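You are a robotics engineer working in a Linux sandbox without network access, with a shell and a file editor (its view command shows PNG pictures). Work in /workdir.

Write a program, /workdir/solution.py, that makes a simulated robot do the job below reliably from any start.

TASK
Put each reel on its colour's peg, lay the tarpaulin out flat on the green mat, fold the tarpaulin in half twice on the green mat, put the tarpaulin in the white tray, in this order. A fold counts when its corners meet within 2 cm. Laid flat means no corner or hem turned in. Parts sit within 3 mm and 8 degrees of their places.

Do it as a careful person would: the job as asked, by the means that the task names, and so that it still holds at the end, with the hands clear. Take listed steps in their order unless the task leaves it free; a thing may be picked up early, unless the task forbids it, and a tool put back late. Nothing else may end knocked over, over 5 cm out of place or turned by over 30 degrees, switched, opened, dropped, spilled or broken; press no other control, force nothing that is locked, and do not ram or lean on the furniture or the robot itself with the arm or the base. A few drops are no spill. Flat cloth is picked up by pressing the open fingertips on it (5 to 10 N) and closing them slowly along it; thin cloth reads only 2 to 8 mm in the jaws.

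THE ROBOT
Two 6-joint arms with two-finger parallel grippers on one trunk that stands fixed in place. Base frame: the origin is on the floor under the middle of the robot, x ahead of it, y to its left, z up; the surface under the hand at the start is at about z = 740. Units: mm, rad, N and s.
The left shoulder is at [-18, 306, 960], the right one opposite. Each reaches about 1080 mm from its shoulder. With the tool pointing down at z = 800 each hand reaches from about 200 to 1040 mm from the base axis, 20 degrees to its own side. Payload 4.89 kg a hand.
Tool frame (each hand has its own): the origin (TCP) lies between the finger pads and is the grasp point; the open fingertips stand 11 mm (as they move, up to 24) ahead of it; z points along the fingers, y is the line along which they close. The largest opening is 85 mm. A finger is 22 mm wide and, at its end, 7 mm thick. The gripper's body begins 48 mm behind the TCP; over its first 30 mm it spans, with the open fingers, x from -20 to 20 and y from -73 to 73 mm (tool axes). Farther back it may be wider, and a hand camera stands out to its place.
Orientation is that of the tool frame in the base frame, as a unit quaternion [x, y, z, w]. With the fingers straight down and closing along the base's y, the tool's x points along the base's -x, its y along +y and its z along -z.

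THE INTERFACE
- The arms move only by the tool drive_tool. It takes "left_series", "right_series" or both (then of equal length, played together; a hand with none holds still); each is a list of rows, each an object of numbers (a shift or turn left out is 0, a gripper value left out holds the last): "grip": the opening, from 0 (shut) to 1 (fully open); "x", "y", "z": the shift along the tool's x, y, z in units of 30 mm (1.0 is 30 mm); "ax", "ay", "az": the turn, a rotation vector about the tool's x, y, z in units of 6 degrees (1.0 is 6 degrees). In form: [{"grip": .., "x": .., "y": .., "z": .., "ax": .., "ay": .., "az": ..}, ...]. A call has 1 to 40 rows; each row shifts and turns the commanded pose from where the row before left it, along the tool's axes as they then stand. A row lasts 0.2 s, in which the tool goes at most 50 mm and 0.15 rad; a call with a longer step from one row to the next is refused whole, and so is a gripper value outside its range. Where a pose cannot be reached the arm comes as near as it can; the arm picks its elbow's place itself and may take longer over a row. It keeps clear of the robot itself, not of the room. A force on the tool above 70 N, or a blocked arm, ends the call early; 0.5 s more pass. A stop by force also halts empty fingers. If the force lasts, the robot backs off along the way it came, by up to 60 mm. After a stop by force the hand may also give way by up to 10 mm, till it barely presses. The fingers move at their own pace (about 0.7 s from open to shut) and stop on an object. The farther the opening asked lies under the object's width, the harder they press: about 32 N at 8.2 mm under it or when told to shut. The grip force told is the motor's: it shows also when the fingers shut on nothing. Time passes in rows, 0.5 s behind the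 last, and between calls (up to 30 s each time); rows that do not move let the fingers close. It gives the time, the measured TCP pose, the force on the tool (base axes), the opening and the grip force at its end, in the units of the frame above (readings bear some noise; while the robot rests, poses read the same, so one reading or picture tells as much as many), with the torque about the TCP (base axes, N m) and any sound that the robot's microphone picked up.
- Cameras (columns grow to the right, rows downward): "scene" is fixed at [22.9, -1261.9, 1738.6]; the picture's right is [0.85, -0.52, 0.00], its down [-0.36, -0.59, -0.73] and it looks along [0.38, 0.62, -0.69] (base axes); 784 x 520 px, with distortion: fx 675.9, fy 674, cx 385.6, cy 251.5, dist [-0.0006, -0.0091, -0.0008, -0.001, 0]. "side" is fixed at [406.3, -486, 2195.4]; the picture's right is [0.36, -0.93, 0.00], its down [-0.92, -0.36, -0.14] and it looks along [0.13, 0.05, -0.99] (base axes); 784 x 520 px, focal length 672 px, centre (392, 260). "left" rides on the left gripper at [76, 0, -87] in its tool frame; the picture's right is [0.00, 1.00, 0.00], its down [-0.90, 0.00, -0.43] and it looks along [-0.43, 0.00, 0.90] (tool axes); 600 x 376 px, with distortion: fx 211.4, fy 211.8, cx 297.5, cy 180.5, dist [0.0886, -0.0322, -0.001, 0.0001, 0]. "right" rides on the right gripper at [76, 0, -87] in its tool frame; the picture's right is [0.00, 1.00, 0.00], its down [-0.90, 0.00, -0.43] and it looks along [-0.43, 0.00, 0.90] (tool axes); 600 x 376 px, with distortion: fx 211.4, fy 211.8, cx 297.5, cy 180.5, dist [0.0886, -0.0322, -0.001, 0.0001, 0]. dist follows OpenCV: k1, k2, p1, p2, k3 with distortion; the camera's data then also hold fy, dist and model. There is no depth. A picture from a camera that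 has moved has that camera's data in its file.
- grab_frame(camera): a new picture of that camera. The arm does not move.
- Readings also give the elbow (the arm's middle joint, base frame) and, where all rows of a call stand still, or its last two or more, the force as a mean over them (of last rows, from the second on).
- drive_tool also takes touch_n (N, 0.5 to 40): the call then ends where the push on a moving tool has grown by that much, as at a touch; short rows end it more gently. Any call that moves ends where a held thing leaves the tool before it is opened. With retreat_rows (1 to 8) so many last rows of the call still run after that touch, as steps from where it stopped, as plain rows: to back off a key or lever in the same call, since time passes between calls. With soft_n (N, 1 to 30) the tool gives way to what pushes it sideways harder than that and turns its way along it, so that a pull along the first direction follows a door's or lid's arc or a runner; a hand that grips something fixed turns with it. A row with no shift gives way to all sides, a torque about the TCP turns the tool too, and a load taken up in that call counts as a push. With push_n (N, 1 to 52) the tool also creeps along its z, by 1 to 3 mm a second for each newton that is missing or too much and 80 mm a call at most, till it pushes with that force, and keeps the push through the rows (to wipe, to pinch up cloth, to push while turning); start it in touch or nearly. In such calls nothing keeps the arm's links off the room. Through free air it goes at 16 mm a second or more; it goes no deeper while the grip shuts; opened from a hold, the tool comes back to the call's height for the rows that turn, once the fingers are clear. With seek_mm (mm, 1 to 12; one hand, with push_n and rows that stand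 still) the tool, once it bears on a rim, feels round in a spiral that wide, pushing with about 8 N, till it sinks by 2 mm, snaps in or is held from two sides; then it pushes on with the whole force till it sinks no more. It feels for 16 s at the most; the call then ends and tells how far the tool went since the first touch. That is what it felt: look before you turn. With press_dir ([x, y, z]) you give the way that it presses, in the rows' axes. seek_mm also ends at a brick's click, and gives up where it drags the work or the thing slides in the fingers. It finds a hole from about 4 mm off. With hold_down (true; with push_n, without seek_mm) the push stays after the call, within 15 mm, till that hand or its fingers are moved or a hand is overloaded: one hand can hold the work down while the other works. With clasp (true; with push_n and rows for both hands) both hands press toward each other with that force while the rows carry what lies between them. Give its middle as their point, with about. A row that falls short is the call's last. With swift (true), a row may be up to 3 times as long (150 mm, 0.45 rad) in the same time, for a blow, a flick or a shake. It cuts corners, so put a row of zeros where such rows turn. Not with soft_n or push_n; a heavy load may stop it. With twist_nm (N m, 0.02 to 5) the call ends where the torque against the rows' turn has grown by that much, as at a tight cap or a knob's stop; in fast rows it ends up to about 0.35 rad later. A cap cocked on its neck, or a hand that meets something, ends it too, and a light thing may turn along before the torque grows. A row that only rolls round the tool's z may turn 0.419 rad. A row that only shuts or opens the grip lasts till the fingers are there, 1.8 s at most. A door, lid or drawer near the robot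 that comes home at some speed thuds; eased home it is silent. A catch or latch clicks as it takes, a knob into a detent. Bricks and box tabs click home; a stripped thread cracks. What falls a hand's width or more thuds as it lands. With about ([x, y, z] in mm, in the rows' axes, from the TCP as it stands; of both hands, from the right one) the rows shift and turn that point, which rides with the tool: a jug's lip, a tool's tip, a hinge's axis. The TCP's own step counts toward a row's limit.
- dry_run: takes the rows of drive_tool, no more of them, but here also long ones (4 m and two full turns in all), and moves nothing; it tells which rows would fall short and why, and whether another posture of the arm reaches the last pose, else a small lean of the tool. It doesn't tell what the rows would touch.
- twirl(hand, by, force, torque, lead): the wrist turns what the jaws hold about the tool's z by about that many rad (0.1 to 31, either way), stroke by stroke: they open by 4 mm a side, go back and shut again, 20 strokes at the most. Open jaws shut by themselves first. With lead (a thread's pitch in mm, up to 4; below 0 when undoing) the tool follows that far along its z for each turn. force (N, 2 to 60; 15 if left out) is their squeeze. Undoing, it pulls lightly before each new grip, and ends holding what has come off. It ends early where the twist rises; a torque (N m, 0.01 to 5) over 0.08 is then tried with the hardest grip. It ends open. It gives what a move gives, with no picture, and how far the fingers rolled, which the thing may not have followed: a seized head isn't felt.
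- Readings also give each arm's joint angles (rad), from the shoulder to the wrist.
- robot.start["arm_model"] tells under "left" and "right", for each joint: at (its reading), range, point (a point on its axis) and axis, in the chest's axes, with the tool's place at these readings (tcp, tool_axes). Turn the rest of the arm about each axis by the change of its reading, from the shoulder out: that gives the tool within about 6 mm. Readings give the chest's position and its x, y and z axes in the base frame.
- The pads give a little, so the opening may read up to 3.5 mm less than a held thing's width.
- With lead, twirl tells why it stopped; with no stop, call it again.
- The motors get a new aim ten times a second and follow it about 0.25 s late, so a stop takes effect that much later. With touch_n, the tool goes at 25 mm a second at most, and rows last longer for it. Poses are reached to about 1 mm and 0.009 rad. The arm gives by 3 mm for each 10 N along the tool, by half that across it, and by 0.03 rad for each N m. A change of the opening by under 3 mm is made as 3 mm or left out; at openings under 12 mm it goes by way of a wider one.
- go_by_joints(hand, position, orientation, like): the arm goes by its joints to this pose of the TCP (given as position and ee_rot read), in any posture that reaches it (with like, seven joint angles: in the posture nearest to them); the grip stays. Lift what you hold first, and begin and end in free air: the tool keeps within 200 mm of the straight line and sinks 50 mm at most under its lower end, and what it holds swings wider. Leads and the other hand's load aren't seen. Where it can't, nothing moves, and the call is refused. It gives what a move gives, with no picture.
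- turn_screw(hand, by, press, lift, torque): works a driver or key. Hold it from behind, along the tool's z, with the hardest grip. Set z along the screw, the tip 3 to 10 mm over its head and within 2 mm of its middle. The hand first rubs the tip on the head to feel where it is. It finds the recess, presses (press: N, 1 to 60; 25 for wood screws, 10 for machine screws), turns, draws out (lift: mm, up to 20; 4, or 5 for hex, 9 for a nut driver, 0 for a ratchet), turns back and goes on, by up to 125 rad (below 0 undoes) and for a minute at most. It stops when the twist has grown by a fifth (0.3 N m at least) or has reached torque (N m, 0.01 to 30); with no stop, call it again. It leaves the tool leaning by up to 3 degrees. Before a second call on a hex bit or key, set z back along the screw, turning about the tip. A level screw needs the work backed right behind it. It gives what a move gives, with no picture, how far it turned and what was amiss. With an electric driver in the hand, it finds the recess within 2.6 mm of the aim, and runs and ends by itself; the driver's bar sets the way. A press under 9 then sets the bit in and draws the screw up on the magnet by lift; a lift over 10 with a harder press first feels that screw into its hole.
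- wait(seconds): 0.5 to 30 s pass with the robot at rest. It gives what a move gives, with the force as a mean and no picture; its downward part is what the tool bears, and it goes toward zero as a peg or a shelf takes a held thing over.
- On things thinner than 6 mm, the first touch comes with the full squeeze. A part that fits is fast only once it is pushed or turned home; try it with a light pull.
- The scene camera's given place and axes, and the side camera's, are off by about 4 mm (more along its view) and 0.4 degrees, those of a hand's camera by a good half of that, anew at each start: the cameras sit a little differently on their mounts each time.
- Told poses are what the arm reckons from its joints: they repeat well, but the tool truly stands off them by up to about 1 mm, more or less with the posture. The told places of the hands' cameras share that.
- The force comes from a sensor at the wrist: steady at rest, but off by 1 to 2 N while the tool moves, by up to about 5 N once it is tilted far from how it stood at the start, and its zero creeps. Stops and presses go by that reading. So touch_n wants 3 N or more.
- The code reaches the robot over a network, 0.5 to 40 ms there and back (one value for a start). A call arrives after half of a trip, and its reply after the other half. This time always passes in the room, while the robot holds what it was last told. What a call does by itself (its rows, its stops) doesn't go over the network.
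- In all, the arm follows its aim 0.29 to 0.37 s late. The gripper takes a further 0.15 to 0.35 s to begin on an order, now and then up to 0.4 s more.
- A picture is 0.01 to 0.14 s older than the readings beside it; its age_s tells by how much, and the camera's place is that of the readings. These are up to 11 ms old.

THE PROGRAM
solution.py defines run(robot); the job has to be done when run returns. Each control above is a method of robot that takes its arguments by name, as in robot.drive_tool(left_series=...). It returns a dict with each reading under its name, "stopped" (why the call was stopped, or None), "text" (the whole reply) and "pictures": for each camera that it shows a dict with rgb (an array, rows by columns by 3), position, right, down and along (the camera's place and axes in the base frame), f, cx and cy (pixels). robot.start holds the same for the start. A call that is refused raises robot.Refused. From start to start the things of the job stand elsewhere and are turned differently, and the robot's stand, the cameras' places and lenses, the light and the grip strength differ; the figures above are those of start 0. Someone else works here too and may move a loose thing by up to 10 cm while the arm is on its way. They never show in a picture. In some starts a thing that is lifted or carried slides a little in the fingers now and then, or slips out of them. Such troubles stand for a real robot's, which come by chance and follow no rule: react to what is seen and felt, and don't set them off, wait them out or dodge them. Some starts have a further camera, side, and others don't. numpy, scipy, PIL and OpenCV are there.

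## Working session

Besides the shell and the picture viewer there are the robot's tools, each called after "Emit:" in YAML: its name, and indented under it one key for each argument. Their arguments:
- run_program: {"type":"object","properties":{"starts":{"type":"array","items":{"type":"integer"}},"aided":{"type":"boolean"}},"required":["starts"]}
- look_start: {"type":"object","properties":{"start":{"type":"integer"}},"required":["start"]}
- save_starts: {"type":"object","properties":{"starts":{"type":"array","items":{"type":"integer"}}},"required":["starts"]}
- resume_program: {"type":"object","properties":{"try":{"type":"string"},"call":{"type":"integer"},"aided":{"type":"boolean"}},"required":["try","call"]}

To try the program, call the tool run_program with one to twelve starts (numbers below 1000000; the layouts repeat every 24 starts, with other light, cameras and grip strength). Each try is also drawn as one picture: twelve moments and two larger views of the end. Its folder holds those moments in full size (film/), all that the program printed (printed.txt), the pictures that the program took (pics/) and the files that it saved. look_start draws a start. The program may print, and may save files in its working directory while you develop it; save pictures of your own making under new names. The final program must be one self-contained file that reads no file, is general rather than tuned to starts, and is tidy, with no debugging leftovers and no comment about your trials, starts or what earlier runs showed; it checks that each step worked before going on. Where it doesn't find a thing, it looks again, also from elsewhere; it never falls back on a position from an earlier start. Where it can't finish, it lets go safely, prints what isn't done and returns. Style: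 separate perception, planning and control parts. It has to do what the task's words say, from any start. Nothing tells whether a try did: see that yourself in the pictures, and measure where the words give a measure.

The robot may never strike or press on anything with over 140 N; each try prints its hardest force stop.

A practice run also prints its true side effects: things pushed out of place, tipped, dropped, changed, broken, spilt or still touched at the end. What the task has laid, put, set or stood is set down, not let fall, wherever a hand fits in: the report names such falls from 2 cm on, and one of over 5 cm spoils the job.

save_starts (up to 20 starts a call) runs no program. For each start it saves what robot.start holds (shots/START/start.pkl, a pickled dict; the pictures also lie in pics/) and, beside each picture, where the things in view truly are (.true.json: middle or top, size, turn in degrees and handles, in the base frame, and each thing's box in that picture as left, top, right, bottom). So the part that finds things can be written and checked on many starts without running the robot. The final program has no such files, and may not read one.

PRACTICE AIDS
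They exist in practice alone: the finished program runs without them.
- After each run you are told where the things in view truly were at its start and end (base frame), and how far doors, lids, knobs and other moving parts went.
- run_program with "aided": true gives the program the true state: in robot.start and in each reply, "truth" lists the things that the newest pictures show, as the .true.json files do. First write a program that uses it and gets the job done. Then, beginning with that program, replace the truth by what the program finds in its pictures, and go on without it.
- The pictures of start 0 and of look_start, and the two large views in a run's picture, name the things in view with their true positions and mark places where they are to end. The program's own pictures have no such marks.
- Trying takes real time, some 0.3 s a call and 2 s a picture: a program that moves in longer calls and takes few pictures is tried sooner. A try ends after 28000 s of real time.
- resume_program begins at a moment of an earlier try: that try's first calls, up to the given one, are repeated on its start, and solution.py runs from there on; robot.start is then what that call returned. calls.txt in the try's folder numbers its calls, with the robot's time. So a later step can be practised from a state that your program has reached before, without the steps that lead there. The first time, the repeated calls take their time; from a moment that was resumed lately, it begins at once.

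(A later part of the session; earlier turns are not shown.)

View /workdir/dev/o.jpg

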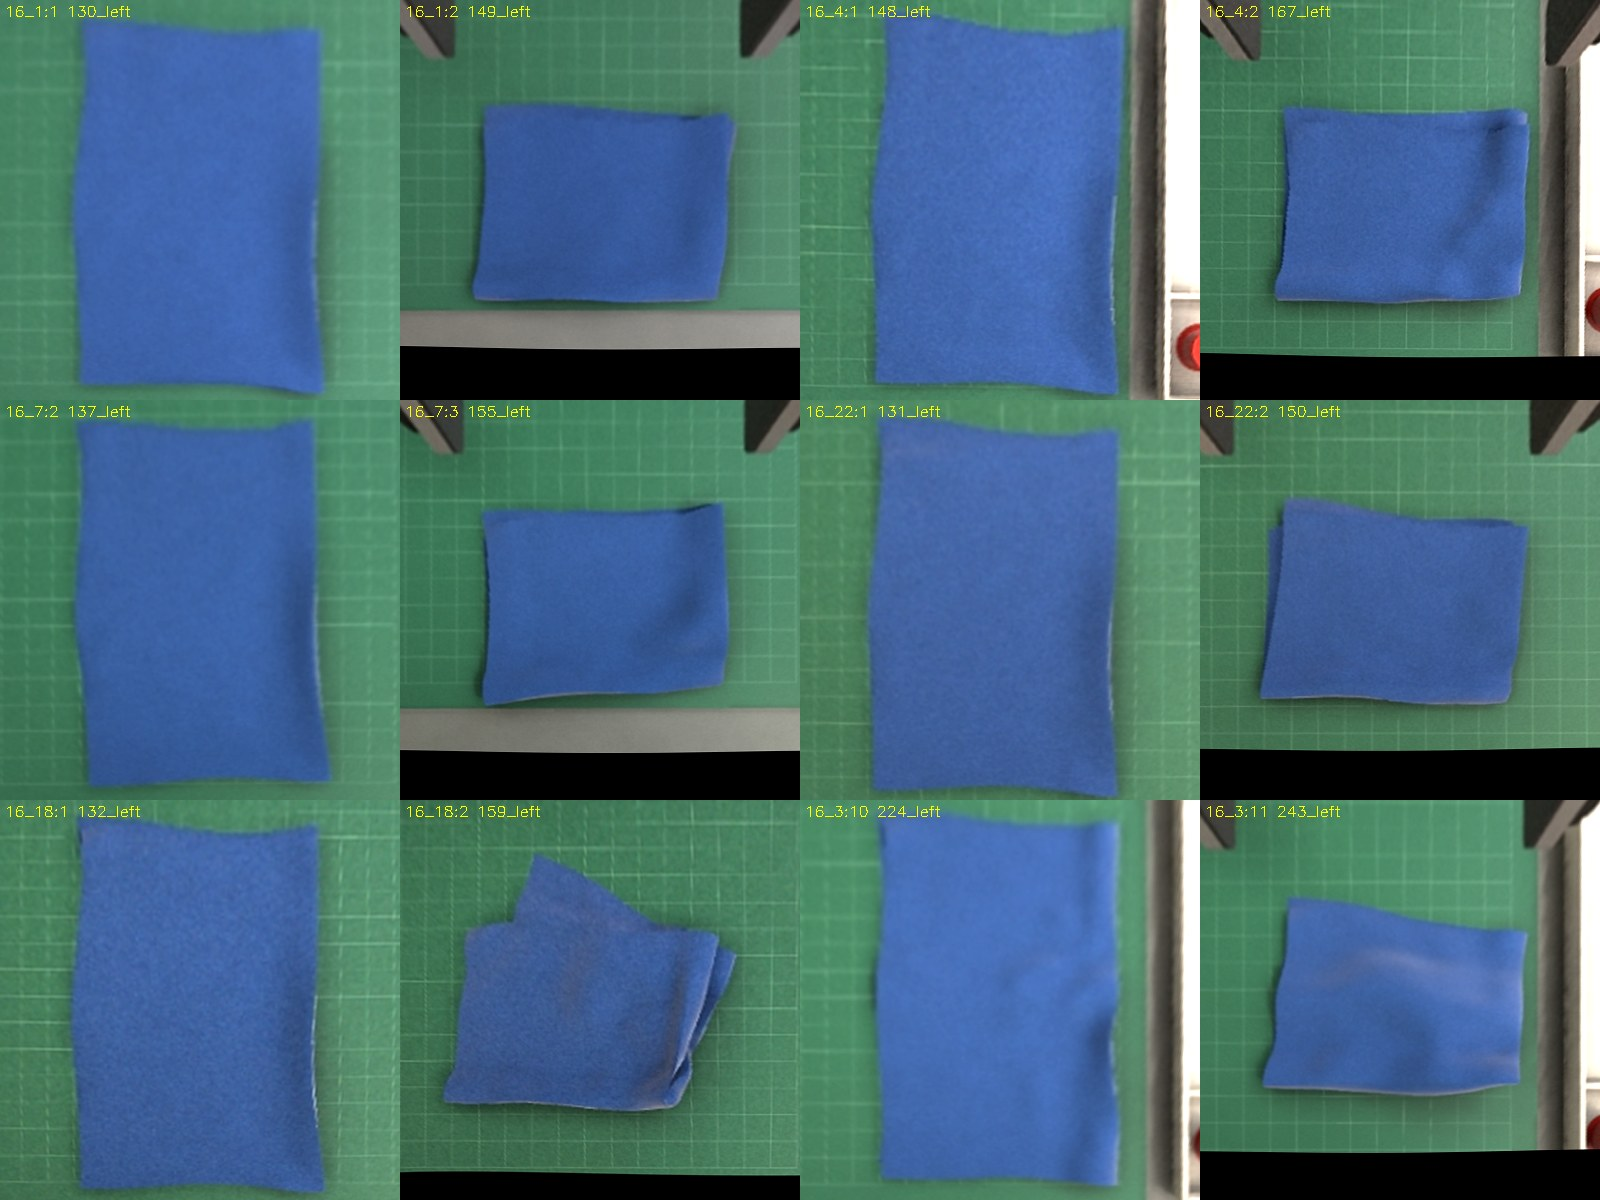

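```bash
cd /workdir; wc -l dev/src/*; cat dev/build.sh; cat dev/v2.py; cat dev/src/a_head.py dev/src/c_planning.py
```

```text
  160 dev/src/a_head.py
  318 dev/src/b_perception.py
  395 dev/src/c_planning.py
  253 dev/src/d_control.py
  305 dev/src/e_job.py
   90 dev/src/z_harness.py
 1521 total
#!/bin/bash
# build.sh [variant file] : dev build ; build.sh final : clean build
cd /workdir
if [ "$1" = final ]; then cat dev/src/[a-e]_*.py > solution.py; else cat dev/src/[a-e]_*.py dev/src/z_harness.py ${1:-dev/v0.py} > solution.py; fi
python3 -c "import ast;ast.parse(open('/workdir/solution.py').read())" && wc -l solution.py; date

_V = {1: (9, 42, 7, 18, 48, 8), 4: (14, 42, 12, 28, 66, 15), 8: (9, 54, 12, 18, 66, 24), 10: (14, 54, 7, 28, 48, 24), 18: (9, 42, 12, 28, 48, 15), 22: (14, 42, 7, 18, 66, 8),
      23: (9, 54, 7, 18, 48, 15), 0: (14, 54, 12, 28, 66, 8), 3: (9, 42, 7, 28, 66, 24), 7: (14, 42, 12, 18, 48, 24), 11: (9, 54, 12, 18, 66, 15), 14: (14, 54, 7, 28, 48, 8)}
def variant(k):
    i1, w1, f1, i2, w2, f2 = map(float, _V[k])
    import os; log('CWD', os.getcwd())
    return {'WATCH': True, 'FOLD_INSETS': (i1, i2), 'FOLD_OPENINGS': (w1, w2), 'FOLD_FORCES': (f1, f2)}
Job.good_tent = lambda self, gaps, attempt: True
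"""Put the reels on their pegs, then lay out, fold and stow the tarpaulin.

Lengths are in mm, angles in rad, and places in the robot's base frame.
"""
import copy
import itertools
import math
from collections import namedtuple

import cv2
import numpy as np
from scipy.ndimage import gaussian_filter1d
from scipy.optimize import least_squares
from scipy.spatial.transform import Rotation

# The things of the job.
TABLE_Z = 740.0
MAT_Z = TABLE_Z + 2
MAT_SIZE = (330.0, 410.0)
TRAY_FLOOR_Z = TABLE_Z + 5
TRAY_RIM_Z = TABLE_Z + 36
TRAY_SIZE = (330.0, 210.0)
BAY_SIZE = (240.0, 198.0)
PEG_TOP_Z = TABLE_Z + 39
PEGS_TO_TRAY = 125.0
PEGS_TO_BAY = 163.0
PEGS_TO_DIVIDER = 39.0
WALL = 4.0
PEG_RADIUS = 5.0
DISC_RADIUS = 17.9
REEL_RADIUS = 14.5
REEL_HEIGHT = 26.0
TARP_SIZE = (270.0, 360.0)
COLOURS = ('black', 'green', 'yellow', 'red')

# The robot.
HANDS = ('left', 'right')
FULL_OPENING = 85.0
CAMERA_IN_TOOL = np.array([76.0, 0.0, -87.0])


class Failed(Exception):
    """A step did not work."""


# ======================================================================
# Geometry
# ======================================================================

UP = np.array([0.0, 0.0, 1.0])
Pose = namedtuple('Pose', 'p R')


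def length(vector):
    return math.sqrt(vector @ vector)


def unit(vector):
    return vector / length(vector)


def heading(angle):
    return np.array([math.cos(angle), math.sin(angle), 0.0])


def bearing(vector):
    return math.atan2(vector[1], vector[0])


def left_of(vector):
    return np.array([-vector[1], vector[0], 0.0])


def wrap(angle):
    return (angle + math.pi) % (2 * math.pi) - math.pi


def at_height(point, z):
    return np.array([point[0], point[1], z])


def apart(first, second):
    """Distance between two points, seen from above."""
    return math.hypot(first[0] - second[0], first[1] - second[1])


def turn(rotation_vector):
    return cv2.Rodrigues(np.asarray(rotation_vector, float))[0]


def tilt(lean):
    """The rotation that tips downward fingers toward the level vector lean, by its length."""
    return turn(-left_of(lean))


def pointing(yaw, lean=(0.0, 0.0)):
    """Tool axes with the fingers down and the camera behind them, seen along yaw."""
    ahead = heading(yaw)
    return tilt(lean) @ np.column_stack([-ahead, left_of(ahead), -UP])


def yaw_and_lean(axes):
    """The inverse of pointing()."""
    lean = heading(bearing(axes[:, 2])) * math.acos(min(1.0, -axes[2, 2]))
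    return bearing(-tilt(-lean) @ axes[:, 0]), lean


def finger_length(opening):
    """How far the fingertips stand ahead of the TCP at this opening."""
    return math.sqrt(57.5 ** 2 - (opening / 2 - 5.6) ** 2) - 33


def tips_at(point, axes, opening=0.0):
    """The pose that has the middle between the fingertips at point."""
    return Pose(point - axes[:, 2] * finger_length(opening), axes)


def raised(pose, height):
    return Pose(pose.p + height * UP, pose.R)


class Rect:
    """A level rectangle with axes u and v; v points to the left of u."""

    def __init__(self, centre, angle, size):
        self.centre = at_height(centre, 0.0)
        self.angle = angle
        self.size = np.array(size, float)
        self.u = heading(angle)
        self.v = left_of(self.u)

    @classmethod
    def around(cls, points):
        centre, size, degrees = cv2.minAreaRect(np.float32(points[:, :2]))
        return cls(centre, math.radians(degrees), size)

    def at(self, a, b, z=0.0):
        return self.centre + a * self.u + b * self.v + z * UP

    def local(self, points):
        return (points - self.centre) @ np.column_stack([self.u, self.v])

    def corners(self):
        return np.array([self.at(*(self.size / 2 * signs))
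                         for signs in ((-1, -1), (1, -1), (1, 1), (-1, 1))])

    def margin(self, points):
        """How far inside the rectangle the outermost of the points lies."""
        return float(np.min(self.size / 2 - np.abs(self.local(points))))

    def grown(self, margin):
        return Rect(self.centre, self.angle, self.size + 2 * margin)

    def facing(self, direction):
        """The same rectangle, with u along the side that is nearest to direction."""
        quarters = round(wrap(bearing(direction) - self.angle) / (math.pi / 2))
        size = self.size[::-1] if quarters % 2 else self.size
        return Rect(self.centre, self.angle + quarters * math.pi / 2, size)


# ======================================================================
# Planning
# ======================================================================

REEL_OPENING = 50.0
REEL_GRIP = 21.0
REEL_RELEASE = 38.0
REEL_CARRY_Z = PEG_TOP_Z + 10 + REEL_HEIGHT / 2
TIPPING_LEAN = 1.13
SLIDE_OPENING = 42.0
SLIDE_INSET = 34.0
FOLD_OPENINGS = (50.0, 55.0)
FOLD_INSETS = (12.0, 22.0)
FOLD_FORCES = (7.0, 10.0)
FOLD_SKEW = 0.3
TENT_HEIGHT = 50.0
HANG_LEAN = 0.0
LAY_LEAN = 0.5
LAY_HEIGHT = 7.0
CARRY_OPENING = 45.0
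CARRY_INSET = 26.0
CARRY_HEIGHT = 25.0
CARRY_LEAN = 0.5

ReelPlan = namedtuple('ReelPlan', 'hand yaw pick_axes place_axes')
RescuePlan = namedtuple('RescuePlan', 'hand pick lean opening place yaw')
SlidePlan = namedtuple('SlidePlan', 'paths result')
PinchPlan = namedtuple('PinchPlan', 'spots axes opening force direction track result')


class Arm:
    """The inverse kinematics of one arm, elbow up, as spheres that cover its links."""

    UPPER_ARM, FOREARM, WRIST_OFFSET, WRIST, TOOL = 425.0, 392.0, 134.0, 100.0, 242.0
    STRETCH = 803.0
    ROLL = 2.85
    RADII = np.array([65, 65, 50, 48, 62, 60, 60, 45, 38, 38, 28])

    def __init__(self, hand, start):
        self.base = np.array(start['arm_model'][hand]['point'][0]) + start['chest position']
        self.side = 1 if hand == 'left' else -1

    def facing(self, pose):
        """The bearing of the arm's plane."""
        wrist = pose.p - self.TOOL * pose.R[:, 2] - self.base
        return bearing(wrist) + self.side * math.asin(min(1.0, self.WRIST_OFFSET / math.hypot(*wrist[:2])))

    def links(self, pose, reserve=0.0):
        """Centres of the spheres, or None where the arm cannot take the pose."""
        x, y, z = pose.R.T
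        ahead = heading(self.facing(pose))
        outward = self.side * left_of(ahead)
        wrist_axis = unit((z @ ahead) * UP - z[2] * ahead)
        wrist = pose.p - self.TOOL * z
        bend = wrist - self.WRIST * wrist_axis
        end = bend + self.WRIST_OFFSET * outward
        span = length(end - self.base)
        if not 140 < span < self.STRETCH - reserve or x @ wrist_axis > -math.cos(self.ROLL):
            return None
        slope = math.atan2(end[2] - self.base[2], (end - self.base) @ ahead) + math.acos(
            (span ** 2 + self.UPPER_ARM ** 2 - self.FOREARM ** 2) / (2 * span * self.UPPER_ARM))
        elbow = self.base + self.UPPER_ARM * (math.cos(slope) * ahead + math.sin(slope) * UP)
        return np.array([elbow - 138 * outward, elbow, (2 * elbow + end) / 3, (elbow + 2 * end) / 3, end, bend, wrist,
                         pose.p - 150 * z, pose.p - 75 * z + 35 * y, pose.p - 75 * z - 35 * y,
                         pose.p + pose.R @ CAMERA_IN_TOOL])


class Workspace:
    """Where the arms may be: in reach, clear of each other, and short of whatever is behind the tarpaulin."""

    def __init__(self, start, mat, tarp):
        self.arms = {hand: Arm(hand, start) for hand in HANDS}
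        self.mat = mat
        self.limit = mat.local(tarp)[1] + 100

    def hands_near(self, point):
        return sorted(HANDS, key=lambda hand: apart(self.arms[hand].base, point))

    def fits(self, hand, poses, reserve=0.0):
        for pose in poses:
            links = self.arms[hand].links(pose, reserve)
            if links is None or np.max(self.mat.local(links)[:, 1] + Arm.RADII) > self.limit - reserve:
                return False
        return True

    def gap(self, poses):
        """The room between the two arms at {hand: pose}."""
        left, right = (self.arms[hand].links(poses[hand], -13) for hand in HANDS)
        if left is None or right is None:
            return math.inf
        return np.min(np.linalg.norm(left[:, None] - right, axis=-1) - Arm.RADII[:, None] - Arm.RADII)

    def routes(self, starts, goals):
        """Straight ways between poses, {hand: poses}, on which no wrist rolls through its stop."""
        ends = {}
        for hand, goal in goals.items():
            ends[hand] = []
            for pose in (starts[hand], goal):
                yaw, lean = yaw_and_lean(pose.R)
                facing = self.arms[hand].facing(pose)
                ends[hand].append(np.array([*pose.p, facing + wrap(yaw - facing), *lean]))
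        parts = max(math.ceil(max(length(b[:3] - a[:3]) / 120, length(b[3:] - a[3:]) / 0.42, 1))
                    for a, b in ends.values())
        return {hand: [Pose(x[:3], pointing(x[3], x[4:])) for x in np.linspace(a, b, parts + 1)[1:]]
                for hand, (a, b) in ends.items()}

    def parking(self, hand, now, other, other_poses):
        """A drawn-in pose, as near to the present one as leaves the other arm room."""
        base = self.arms[hand].base
        options = []
        for swing in np.arange(-0.9, 1.0, 0.15):
            angle = bearing(now.p - base) + swing
            pose = Pose(at_height(base + 410 * heading(angle), TABLE_Z + 300), pointing(angle))
            if abs(angle) < 1.2 and self.fits(hand, [pose]):
                room = min(self.gap({hand: pose, other: theirs}) for theirs in other_poses)
                options.append((min(room, 130) - 20 * abs(swing), pose))
        return max(options, key=lambda option: option[0])[1] if options else now

    def look_pose(self, hand, point, height, yaw, ahead=0.0):
        """A pose with the camera at this height over point, leaning out as far as the reach demands."""
        outward = heading(bearing(point - self.arms[hand].base))
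        for lean in np.arange(0, 0.62, 0.05):
            axes = pointing(yaw, lean * outward)
            pose = Pose(point - axes @ (CAMERA_IN_TOOL + [-ahead, 0, height]), axes)
            if self.fits(hand, [pose], reserve=5):
                return pose
        return None


def cheapest(options):
    """The plan of the cheapest (cost, plan), or None if there is none."""
    return min(options, key=lambda option: option[0], default=(0, None))[1]


def reel_pose(centre, axes):
    """The pose in which the pads hold the upper part of an upright reel with this centre."""
    return Pose(centre + 3 * UP - 13 * axes[:, 2], axes)


def camera_over(point, pose):
    """The pose shifted level so that its camera is over point."""
    return Pose(at_height(point - pose.R @ CAMERA_IN_TOOL, pose.p[2]), pose.R)


def plan_reel(space, hands, reel, peg, others, tray):
    """The hand and the tool's axes for taking the reel and for setting it on its peg."""
    def usable(hand, place, axes):
        high = reel_pose(at_height(place, REEL_CARRY_Z), axes)
        low = reel_pose(at_height(place, MAT_Z + REEL_HEIGHT / 2), axes)
        return space.fits(hand, [low, high, camera_over(place, high)], reserve=5)

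    def finger_room(yaw):
        fingers = [reel + side * (REEL_OPENING / 2 + 6) * left_of(heading(yaw)) for side in (-1, 1)]
        return min([apart(finger, other) - REEL_RADIUS for finger in fingers for other in others]
                   + [abs(tray.outline.margin(finger)) for finger in fingers] + [40])

    to_reel = math.copysign(1, tray.outline.v @ (reel - peg))
    along_row = [tray.outline.angle + side * math.pi / 2 + slant
                 for slant in (0, 0.3, -0.3, 0.6, -0.6) for side in (to_reel, -to_reel)]
    for lean, hand in itertools.product((0.0, 0.17, 0.34), hands):
        def axes(yaw, lean=lean):
            return pointing(yaw, lean * heading(yaw))
        place = next((yaw for yaw in along_row if usable(hand, peg, axes(yaw))), None)
        if place is None:
            continue
        picks = [place + change for change in np.linspace(-math.pi, math.pi, 25)]
        picks = [yaw for yaw in picks if finger_room(yaw) > 14 and usable(hand, reel, axes(yaw))]
        if picks:
            pick = max(picks, key=lambda yaw, place=place: finger_room(yaw) - 4 * abs(yaw - place))
            return ReelPlan(hand, pick, axes(pick), axes(place))
    return None


def rescue_pose(centre, yaw, lean=0.0):
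    """The pose in which the pads reach a little past the reel's middle; a lean leaves the camera uppermost."""
    axes = pointing(yaw, -lean * heading(yaw))
    return Pose(centre - 16 * axes[:, 2] + 4 * lean * UP, axes)


def plan_rescue(space, hands, reel, upright, columns, tray):
    """How to take a fallen or far reel from among the columns, each (place, radius), and where to put it down."""
    def finger_room(centre, yaw, opening):
        fingers = [Rect(centre + side * (opening / 2 + 4) * left_of(heading(yaw)), yaw, (22, 8)) for side in (-1, 1)]
        rooms = [length(np.maximum(abs(finger.local(place)) - finger.size / 2, 0)) - radius
                 for finger in fingers for place, radius in columns]
        for corner in np.vstack([finger.corners() for finger in fingers]):
            inside = tray.outline.margin(corner)
            divider = abs(tray.outline.local(corner)[0] + PEGS_TO_TRAY - PEGS_TO_DIVIDER) if inside > 0 else math.inf
            rooms.append(min(abs(inside - WALL / 2), divider) - WALL / 2)
        return min(rooms + [8])

    z = (TRAY_FLOOR_Z if tray.outline.margin(reel.centre) > 0 else MAT_Z) + REEL_RADIUS
    yaws = reel.angle + np.linspace(0, 2 * math.pi, 24 if upright else 4, endpoint=False)
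    picks = []
    for yaw, shift, opening in itertools.product(yaws, [0] if upright else np.linspace(-9, 9, 7), (44.0, 35.0)):
        centre = at_height(reel.centre + shift * heading(yaw), z)
        room = finger_room(centre, yaw, opening)
        if room > -1.5:
            picks.append((room - 0.2 * abs(shift) + 0.05 * opening, centre, yaw, opening))
    picks.sort(key=lambda option: -option[0])
    for lean, (_, centre, yaw, opening), hand in itertools.product((0, 0.3, -0.3, 0.6, 0.9), picks, hands):
        pick = rescue_pose(centre, yaw, lean)
        if space.fits(hand, [pick, raised(pick, 60)], reserve=5):
            leans = [lean] if upright or lean else [0, TIPPING_LEAN]
            place = _free_place(space, hand, leans, [place for place, _ in columns])
            if place:
                return RescuePlan(hand, pick, lean, opening, *place)
    return None


def _free_place(space, hand, leans, others):
    """The place on the mat and the yaw that give the leaning hand most room."""
    options = []
    for a, b, yaw in itertools.product(range(-120, 41, 40), range(-120, 81, 40), np.radians(range(0, 360, 45))):
        place = space.mat.at(a, b, MAT_Z + REEL_RADIUS)
        body = [place + distance * heading(yaw) for distance in (0, 50, 100)]
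        room = min(apart(point, other) for point in body for other in others)
        options.append((min(room, 110, 2 * space.mat.grown(30).margin(body[-1])) - 0.05 * math.hypot(a, b), place, yaw))
    for _, place, yaw in sorted(options, key=lambda option: -option[0]):
        poses = [raised(rescue_pose(place, yaw, lean), height) for height in (60, 0) for lean in leans]
        if space.fits(hand, poses, reserve=15):
            if np.min((space.arms[hand].links(poses[-1])[:, 2] - Arm.RADII)[:7]) > PEG_TOP_Z + 10:
                return place, yaw
    return None


def trailing(now, spot, legs):
    """The rectangles that a sheet passes as it trails behind the drawn spot.

    Each leg is (slant, distance): the spot moves at that slant to the line from the sheet's middle.
    """
    hitch = length(spot) + (0.27 * length(now.size)) ** 2 / length(spot)
    slants, steps = np.repeat(np.reshape(legs, (-1, 2)) * [1, 1 / 3], 3, axis=0).T
    swings = steps * np.sin(slants) / hitch
    angles = now.angle + np.cumsum(swings)
    moves = steps * np.exp(1j * (angles - swings / 2 + bearing(spot) + slants))
    centres = complex(*now.at(*spot)[:2]) + np.cumsum(moves) - complex(*spot) * np.exp(1j * angles)
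    return [Rect((centre.real, centre.imag), angle, now.size) for centre, angle in zip(centres, angles)]


def _press_paths(space, hand, points, angles):
    """The ways (cost, poses) in which a hand can press on the cloth all along these points."""
    paths = []
    for lean, quarter in itertools.product((0, 0.2, -0.2, 0.4, -0.4), range(4)):
        yaws = np.array(angles) + quarter * math.pi / 2
        poses = [raised(tips_at(at_height(point, MAT_Z + 2), pointing(yaw, lean * heading(yaw)), SLIDE_OPENING),
                        11 * abs(lean)) for point, yaw in zip(points, yaws)]
        if space.fits(hand, poses + [raised(poses[0], 62)], reserve=5):
            paths.append((abs(lean) + 0.01 * abs(wrap(yaws[0] - space.arms[hand].facing(poses[0]))), poses))
    return sorted(paths, key=lambda path: path[0])


def plan_pull(space, now, goal):
    """One hand presses near the sheet's rim and draws it toward goal; cloth that is pushed or twisted rucks up."""
    start = space.mat.local(now.corners())
    low = np.minimum(start.min(0), -space.mat.size / 2 - (45, 15))
    high = np.maximum(start.max(0), space.mat.size / 2 + (150, 60))

    def misfit(legs, spot, goal):
        corners = np.array([stage.corners() for stage in trailing(now, spot, legs)[2::3]])
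        local = space.mat.local(corners)
        beyond = np.maximum(local - high, low - local).clip(0)
        strain = np.sqrt(legs[1::2] + 1) * (0.1 + 0.25 * legs[::2] ** 2)
        return np.concatenate([(corners[-1] - goal.corners()).ravel() / 2, beyond.ravel(), strain])

    options = []
    for shares, flip in itertools.product(itertools.product((-1, 0, 1), repeat=2), (-math.pi, 0, math.pi)):
        turned = Rect(goal.centre, goal.angle + flip, now.size)
        if any(shares) and abs(turned.angle - now.angle) < 2.2:
            spot = (now.size / 2 - SLIDE_INSET) * shares
            fit = least_squares(misfit, [0, 5] * 3, bounds=([-1.35, 0] * 3, [1.35, 400] * 3), x_scale=[1, 200] * 3,
                                args=(spot, turned), max_nfev=20)
            options.append((fit.cost, spot, [now] + trailing(now, spot, fit.x)))
    plans = []
    for cost, spot, stages in sorted(options, key=lambda option: option[0])[:8]:
        for hand in HANDS:
            paths = _press_paths(space, hand, [stage.at(*spot) for stage in stages], [stage.angle for stage in stages])
            plans += [(cost + 100 * lean, SlidePlan({hand: poses}, stages[-1])) for lean, poses in paths[:1]]
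    return cheapest(plans)


def slack(corners, size):
    """How much each side falls short of its length, as [axis][side]."""
    return np.array([[size[0] - apart(corners[0], corners[1]), size[0] - apart(corners[3], corners[2])],
                     [size[1] - apart(corners[0], corners[3]), size[1] - apart(corners[1], corners[2])]])


def plan_stretch(space, sheet, size, axis):
    """Two hands press near opposite hems and draw the slack out of the sheet, along the side that has most."""
    first, second = slack(sheet.corners, size)[axis].clip(0.1)
    ends = sheet.corners[[[0, 3], [1, 2]] if axis == 0 else [[0, 1], [3, 2]]]
    for share in np.clip(1.5 * (second - first) / (second + first), -1, 1) * np.array([1, 0.6, 0.3, 0]):
        weight = 0.5 + share * (0.5 - SLIDE_INSET / size[1 - axis])
        hems = [at_height((1 - weight) * one + weight * other, 0) for one, other in ends]
        outward = unit(hems[1] - hems[0])
        travel = max(0.0, size[axis] - apart(*hems)) / 2 + 3
        lines = [[hem + side * outward * distance for distance in (-SLIDE_INSET + 6, -SLIDE_INSET + 6 + travel)]
                 for hem, side in zip(hems, (-1, 1))]
        pairs = [(left[0] + right[0], left[1], right[1]) for order in (lines, lines[::-1])
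                 for left, right in itertools.product(*(_press_paths(space, hand, line, [sheet.rect.angle] * 2)
                                                        for hand, line in zip(HANDS, order)))]
        for _, *paths in sorted(pairs, key=lambda pair: pair[0]):
            if all(space.gap(dict(zip(HANDS, poses))) > 15 for poses in zip(*paths)):
                return SlidePlan(dict(zip(HANDS, paths)), Rect(sheet.rect.centre, sheet.rect.angle, size))
    return None


def track_poses(spot, axes, direction, track):
    """Poses of shut fingers along a track of (advance, height, lean), the fingertips trailing."""
    return [tips_at(spot + advance * direction + height * UP, tilt(-lean * direction) @ axes)
            for advance, height, lean in track]


def fold_line(sheet, folds_done):
    """The two places to pinch, so that the corners meet when the sheet hangs from them, and half its length."""
    corners = sheet.corners
    first, second = (corners[0] + corners[3]) / 2, (corners[1] + corners[2]) / 2
    if folds_done:
        middle, across = first, corners[3] - corners[0]
    else:
        middle, across = (first + second) / 2, (corners[3] - corners[0] + corners[2] - corners[1]) / 2
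    along = -left_of(unit(across))
    if not folds_done:
        along = unit(along + FOLD_SKEW * (unit(second - first) - along))
    reach, aside = Rect(middle, bearing(along), (0, 0)).local(sheet.outline).T
    spots = []
    for end, inward in ((first, 1), (second, -1)):
        hem = reach[(abs(aside) < 25) & (abs(reach - (end - middle) @ along) < 30)]
        edge = np.median(hem) if len(hem) else (end - middle) @ along
        spots.append(at_height(middle + along * (edge + inward * FOLD_INSETS[folds_done]), MAT_Z + 1 + folds_done))
    return spots, length(across) / 2


def hang_and_lay(hang, end):
    """The track that lifts a sheet till it hangs, and draws it flat with a shallow touchdown."""
    landing = [(0, hang + 12), (18, hang + 2), (62, hang - 16), (98, hang - 40), (98 + hang - 40, LAY_HEIGHT)]
    start = end - landing[-1][0]
    leans = [HANG_LEAN] * 4 + [LAY_LEAN]
    return [(0, min(TENT_HEIGHT, hang / 3), 0), (0, hang + 12, HANG_LEAN / 2)] + [(start + s, height, lean) for (s, height), lean in zip(landing, leans)]


def plan_fold(space, sheet, folds_done, reserve=0.0):
    """Two hands pinch the ends of the fold, lift the sheet and lay its halves down together."""
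    spots, half = fold_line(sheet, folds_done)
    opening = FOLD_OPENINGS[folds_done]
    along = unit(spots[1] - spots[0])
    middle = (spots[0] + spots[1]) / 2
    weak = space.arms[space.hands_near(middle)[1]]
    directions = sorted((left_of(along), -left_of(along)), key=lambda way: way @ (middle - weak.base))
    left_first = apart(spots[0], weak.base) < apart(spots[1], weak.base)
    spots = dict(zip(HANDS, spots if left_first == (weak.side > 0) else spots[::-1]))
    plans = []
    for direction, share in itertools.product(directions, (0.65, 0.8, 0.9, 1.0, 1.1)):
        track = hang_and_lay(half - opening / 2, share * half - opening / 2)
        result = Rect(middle + (share - 0.5) * half * direction, bearing(direction),
                      (half, apart(*spots.values()) + 2 * FOLD_INSETS[folds_done]))
        if space.mat.margin(result.corners()) < reserve / 2:
            continue
        options = {hand: _fold_holds(space, hand, spot, unit(middle - spot), direction, track, reserve)
                   for hand, spot in spots.items()}
        for left, right in sorted(itertools.product(*options.values()), key=lambda pair: pair[0][0] + pair[1][0]):
            if all(space.gap(dict(zip(HANDS, poses))) > 12 + reserve / 2 for poses in zip(left[2], right[2])):
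                axes = dict(zip(HANDS, (left[1], right[1])))
                plans.append((left[0] + right[0] + 0.01 * share, PinchPlan(spots, axes, opening, FOLD_FORCES[folds_done], direction, track, result)))
                break
    return cheapest(plans)


def _fold_holds(space, hand, spot, inward, direction, track, reserve):
    """The ways (cost, axes, poses) in which one hand can follow the track, leaning along the fold."""
    holds = []
    for flip, lean in itertools.product((0, 1), np.arange(-0.3, 0.51, 0.05)):
        axes = pointing(bearing(inward) + flip * math.pi, lean * inward)
        poses = track_poses(spot, axes, direction, [track[2], (0, 0, 0), track[1], track[-1]])
        if space.fits(hand, poses, reserve):
            holds.append((lean ** 2 + 0.01 * flip, axes, poses))
    return holds


def place_for_fold(space, now, folds_done):
    """The place on the mat, well in from its edges and toward the farther arm, from which both hands can fold the sheet."""
    weak = space.arms[space.hands_near(space.mat.centre)[1]].base
    places = []
    for quarter, a, b in itertools.product(range(-2, 2), range(-60, 61, 12), range(-96, 97, 12)):
        rotation = wrap(space.mat.angle + quarter * math.pi / 2 - now.angle)
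        place = Rect(space.mat.at(a, b), now.angle + rotation, now.size)
        margin = space.mat.margin(place.corners())
        if margin > 9 and abs(rotation) < 2.2:
            places.append((0.5 * max(apart(place.centre, weak), 850) + 0.2 * apart(place.centre, now.centre)
                           - min(margin, 18) + 60 * abs(rotation) + 5 * rotation, place))
    places = [place for _, place in sorted(places, key=lambda option: option[0])]
    return next((place for place in places[:6] + places[6::7]
                 if plan_fold(space, Sheet(place, place.corners(), place.corners(), 1.0), folds_done, reserve=12)), None)
```

```bash
cd /workdir; cat dev/src/d_control.py
```

```text
# ======================================================================
# Control
# ======================================================================

SLIDE_FORCE = 5.0
CLOSING_ROWS = 6
RELEASE_OPENING = 26.0
UNPINCH = False
TENSION = 2.5
LAY_STEP = 18


def rows_along(starts, paths, step):
    """Rows for drive_tool that take the hands through their poses together, at most step mm a row."""
    rows = {hand: [] for hand in paths}
    now = dict(starts)
    for goals in zip(*paths.values()):
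        goals = dict(zip(paths, goals))
        spins = {hand: Rotation.from_matrix(now[hand].R.T @ goal.R).as_rotvec() for hand, goal in goals.items()}
        count = max(math.ceil(max(length(goal.p - now[hand].p) / step, length(spins[hand]) / 0.141, 1))
                    for hand, goal in goals.items())
        for hand, goal in goals.items():
            axes, shift, spin = now[hand].R, (goal.p - now[hand].p) / count, spins[hand] / count
            for _ in range(count):
                values = [*(axes.T @ shift / 30), *(np.degrees(spin) / 6)]
                rows[hand].append(dict(zip(('x', 'y', 'z', 'ax', 'ay', 'az'), map(float, values))))
                axes = axes @ turn(spin)
        now = goals
    return rows


class Rig:
    """The robot's hands and cameras."""

    def __init__(self, robot):
        self.robot = robot
        self.readings = dict(robot.start)
        self.mounts = {}
        self.space = None

    def pose(self, hand):
        return Pose(np.array(self.readings[f'{hand}_position'], float),
                    Rotation.from_quat(self.readings[f'{hand}_ee_rot']).as_matrix())

    def opening(self, hand):
        return self.readings[f'{hand}_opening']

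    def force(self, hand):
        return np.array(self.readings[f'{hand}_force'], float)

    def tips(self, hand):
        pose = self.pose(hand)
        return pose.p + pose.R[:, 2] * finger_length(self.opening(hand))

    def view(self, camera):
        reply = self.robot.grab_frame(camera=camera)
        self.readings.update(reply)
        return View(camera, reply['pictures'][camera]).remounted(self.mounts.get(camera, np.zeros(6)))

    def drive(self, rows, **options):
        """Play the rows; returns why they were stopped, or None."""
        for first in range(0, len(next(iter(rows.values()))), 40):
            series = {f'{hand}_series': part[first:first + 40] for hand, part in rows.items()}
            self.readings.update(self.robot.drive_tool(**series, **options))
            if self.readings['stopped']:
                return self.readings['stopped']
        return None

    def follow(self, paths, step=40.0, opening=None, **options):
        rows = rows_along({hand: self.pose(hand) for hand in paths}, paths, step)
        if opening is not None:
            for part in rows.values():
                part[0]['grip'] = opening / FULL_OPENING
        return self.drive(rows, **options)

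    def hold_still(self, hands, rows, **options):
        return self.drive({hand: [{'x': 0.0} for _ in range(rows)] for hand in hands}, **options)

    def grip(self, hands, opening, **options):
        return self.drive({hand: [{'grip': opening / FULL_OPENING}] for hand in hands}, **options)

    def rise(self, hands, opening=None):
        """Straight up till the fingertips are clear of everything on the table."""
        heights = {hand: max(0.0, PEG_TOP_Z + 25 - self.tips(hand)[2]) for hand in hands}
        if max(heights.values()) > 8:
            self.follow({hand: [raised(self.pose(hand), heights[hand])] for hand in hands}, 25, opening)

    def travel(self, goals, opening=None):
        """Go through free air to {hand: pose}, with the other arm out of the way."""
        routes = self.space.routes({hand: self.pose(hand) for hand in goals}, goals)
        if len(goals) == 1:
            self.make_room(*next(iter(routes.items())))
        elif min(self.space.gap(dict(zip(routes, poses))) for poses in zip(*routes.values())) < 5:
            for hand in goals:
                self.park(hand, [self.pose(other_hand(hand))])
            routes = self.space.routes({hand: self.pose(hand) for hand in goals}, goals)
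        stopped = self.follow(routes, opening=opening)
        if not stopped and self.miss(goals) > 4:
            stopped = self.follow({hand: [goal] for hand, goal in goals.items()})
        if stopped or self.miss(goals) > 4:
            raise Failed(stopped or 'a hand did not get to its place')

    def miss(self, goals):
        return max(length(self.pose(hand).p - goal.p) for hand, goal in goals.items())

    def make_room(self, hand, poses, room=50):
        """Park the other arm if it is near these poses of hand."""
        other = other_hand(hand)
        idle = self.pose(other)
        if min(self.space.gap({hand: pose, other: idle}) for pose in poses) < room or idle.p[2] < TABLE_Z + 220:
            self.park(other, poses + [self.pose(hand)])

    def park(self, hand, other_poses):
        self.rise([hand])
        now = self.pose(hand)
        goal = self.space.parking(hand, now, other_hand(hand), other_poses)
        self.follow(self.space.routes({hand: now}, {hand: goal}), opening=FULL_OPENING)

    def look(self, hands, point, height, yaw, ahead=0.0):
        """A picture of point from above, by the first of the hands that gets there, or None."""
        for hand in hands:
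            pose = self.space.look_pose(hand, point, height, yaw, ahead)
            if pose:
                self.rise(HANDS)
                self.travel({hand: pose}, FULL_OPENING)
                return self.view(hand)
        return None

    def press(self, poses, opening, force):
        """Set the open fingertips on the cloth at {hand: pose} and press."""
        self.travel({hand: raised(pose, 62) for hand, pose in poses.items()}, opening)
        if self.follow({hand: [raised(pose, 5)] for hand, pose in poses.items()}, 20):
            raise Failed('a hand met something on its way down to the tarpaulin')
        self.hold_still(poses, 3, push_n=force)

    def slide(self, plan):
        if len(plan.paths) == 1:
            self.make_room(*next(iter(plan.paths.items())))
        self.press({hand: poses[0] for hand, poses in plan.paths.items()}, SLIDE_OPENING, SLIDE_FORCE)
        paths = {hand: [Pose(at_height(pose.p, self.pose(hand).p[2]), pose.R) for pose in poses[1:]]
                 for hand, poses in plan.paths.items()}
        self.follow(paths, 16, push_n=SLIDE_FORCE)
        self.rise(paths)

    def pinch(self, plan):
        """Gather the cloth between the fingers; returns whether every hand holds it."""
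        self.press({hand: raised(tips_at(spot, plan.axes[hand], plan.opening), 11 * abs(plan.axes[hand][2, 0]))
                    for hand, spot in plan.spots.items()}, plan.opening, plan.force)
        openings = np.linspace(plan.opening, 0, CLOSING_ROWS + 1)[1:]
        rows = [{'grip': float(opening / FULL_OPENING), 'x': 0.001} for opening in openings] + [{'x': 0.0}] * 3
        self.drive({hand: rows for hand in plan.spots}, push_n=plan.force)
        return self.holds_cloth(plan.spots)

    def holds_cloth(self, hands):
        return all(self.opening(hand) > 1.2 for hand in hands)

    def unpinch(self, plan):
        """Spread the gathered cloth out again and let go of it."""
        rows = [{'grip': float(opening / FULL_OPENING), 'x': 0.001}
                for opening in np.linspace(0, plan.opening, 6)[1:]] + [{'x': 0.0}] * 3
        self.drive({hand: rows for hand in plan.spots}, push_n=SLIDE_FORCE)
        self.rise(plan.spots)

    def tauten(self, spots):
        """Move the hands apart till the cloth between them is taut; returns the shift of each."""
        middle = np.mean(list(spots.values()), 0)
        outward = {hand: unit(spot - middle) for hand, spot in spots.items()}
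        starts = {hand: self.pose(hand) for hand in spots}
        shift = 0.0
        while shift < 7 and -np.mean([self.force(hand) @ way for hand, way in outward.items()]) < TENSION:
            shift += 1.0
            self.follow({hand: [Pose(start.p + shift * outward[hand], start.R)] for hand, start in starts.items()})
        return {hand: shift * way for hand, way in outward.items()}

    def carry(self, paths):
        stopped = self.follow(paths, LAY_STEP)
        if stopped or not self.holds_cloth(paths):
            raise Failed(stopped or 'the tarpaulin slipped out of the fingers')

    def tent(self, plan):
        """Lift the pinched cloth a little and draw it taut; returns the paths for the rest of the track."""
        paths = {hand: track_poses(at_height(self.tips(hand), spot[2]), self.pose(hand).R, plan.direction, plan.track)
                 for hand, spot in plan.spots.items()}
        if self.follow({hand: path[:1] for hand, path in paths.items()}, LAY_STEP) or not self.holds_cloth(paths):
            return None
        shifts = self.tauten(plan.spots) if len(paths) > 1 else {hand: 0 for hand in paths}
        return {hand: [Pose(pose.p + shifts[hand], pose.R) for pose in path[1:]] for hand, path in paths.items()}

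    def put_back(self, plan):
        """Lower the pinched cloth to where it was taken, and let go of it."""
        self.follow({hand: [raised(self.pose(hand), MAT_Z + 12 - self.tips(hand)[2])] for hand in plan.spots}, 15)
        self.grip(plan.spots, plan.opening)
        self.rise(plan.spots)

    def lay(self, plan, paths):
        """Carry the pinched cloth along the paths, and let it slip out of the fingers at their end."""
        if len(paths) > 1:
            self.carry({hand: path[:2] for hand, path in paths.items()})
            self.carry({hand: path[2:] for hand, path in paths.items()})
        else:
            self.carry(paths)
        if UNPINCH and len(paths) == 1:
            self.hold_still(paths, 3, push_n=SLIDE_FORCE)
            return self.unpinch(plan)
        self.grip(paths, RELEASE_OPENING)
        self.follow({hand: [Pose(path[-1].p - 70 * path[-1].R[:, 2], path[-1].R)] for hand, path in paths.items()}, 15)

    def take_reel(self, hand, pose, opening=REEL_OPENING):
        """Come down on the reel, grip it and lift it."""
        above = raised(pose, REEL_CARRY_Z - MAT_Z - REEL_HEIGHT / 2)
        self.travel({hand: above}, opening)
        if not self.follow({hand: [pose]}, 12, touch_n=8):
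            self.grip([hand], REEL_GRIP)
        gripped = self.holds_reel(hand)
        if not gripped:
            self.grip([hand], opening)
        if self.follow({hand: [above]}, 20) or not self.holds_reel(hand):
            raise Failed('it slipped out of the fingers' if gripped else 'the fingers missed it')

    def holds_reel(self, hand):
        return REEL_HEIGHT - 2.5 < self.opening(hand) < 2 * REEL_RADIUS + 3

    def holds_reel_by_its_ends(self, hand):
        return self.opening(hand) < REEL_HEIGHT + 1

    def seat_reel(self, hand, pose):
        """Lower the reel over the peg, feeling for it if need be; returns whether it went all the way down."""
        above = Pose(at_height(pose.p, self.pose(hand).p[2]), pose.R)
        self.travel({hand: above})
        self.follow({hand: [above]})
        for attempt in range(4):
            self.follow({hand: [raised(pose, -3)]}, 5, touch_n=4 + attempt)
            left = self.pose(hand).p[2] - pose.p[2]
            if left < 4 or not self.holds_reel(hand):
                return left < 4
            if attempt == 1 and left > PEG_TOP_Z - TRAY_FLOOR_Z - 4:
                self.hold_still([hand], 3, push_n=6, seek_mm=4, press_dir=list(-pose.R[2]))
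        return False

    def set_down(self, hand, pose=None):
        """Lower what the hand holds, over pose if one is given, till it touches; let go and rise."""
        if pose:
            self.travel({hand: Pose(at_height(pose.p, self.pose(hand).p[2]), pose.R)})
            self.follow({hand: [raised(pose, 12)]}, 15)
        self.follow({hand: [raised(self.pose(hand), MAT_Z - self.tips(hand)[2])]}, 6, touch_n=3)
        self.grip([hand], REEL_RELEASE + 6)
        self.rise([hand])


def other_hand(hand):
    return HANDS[1 - HANDS.index(hand)]
```

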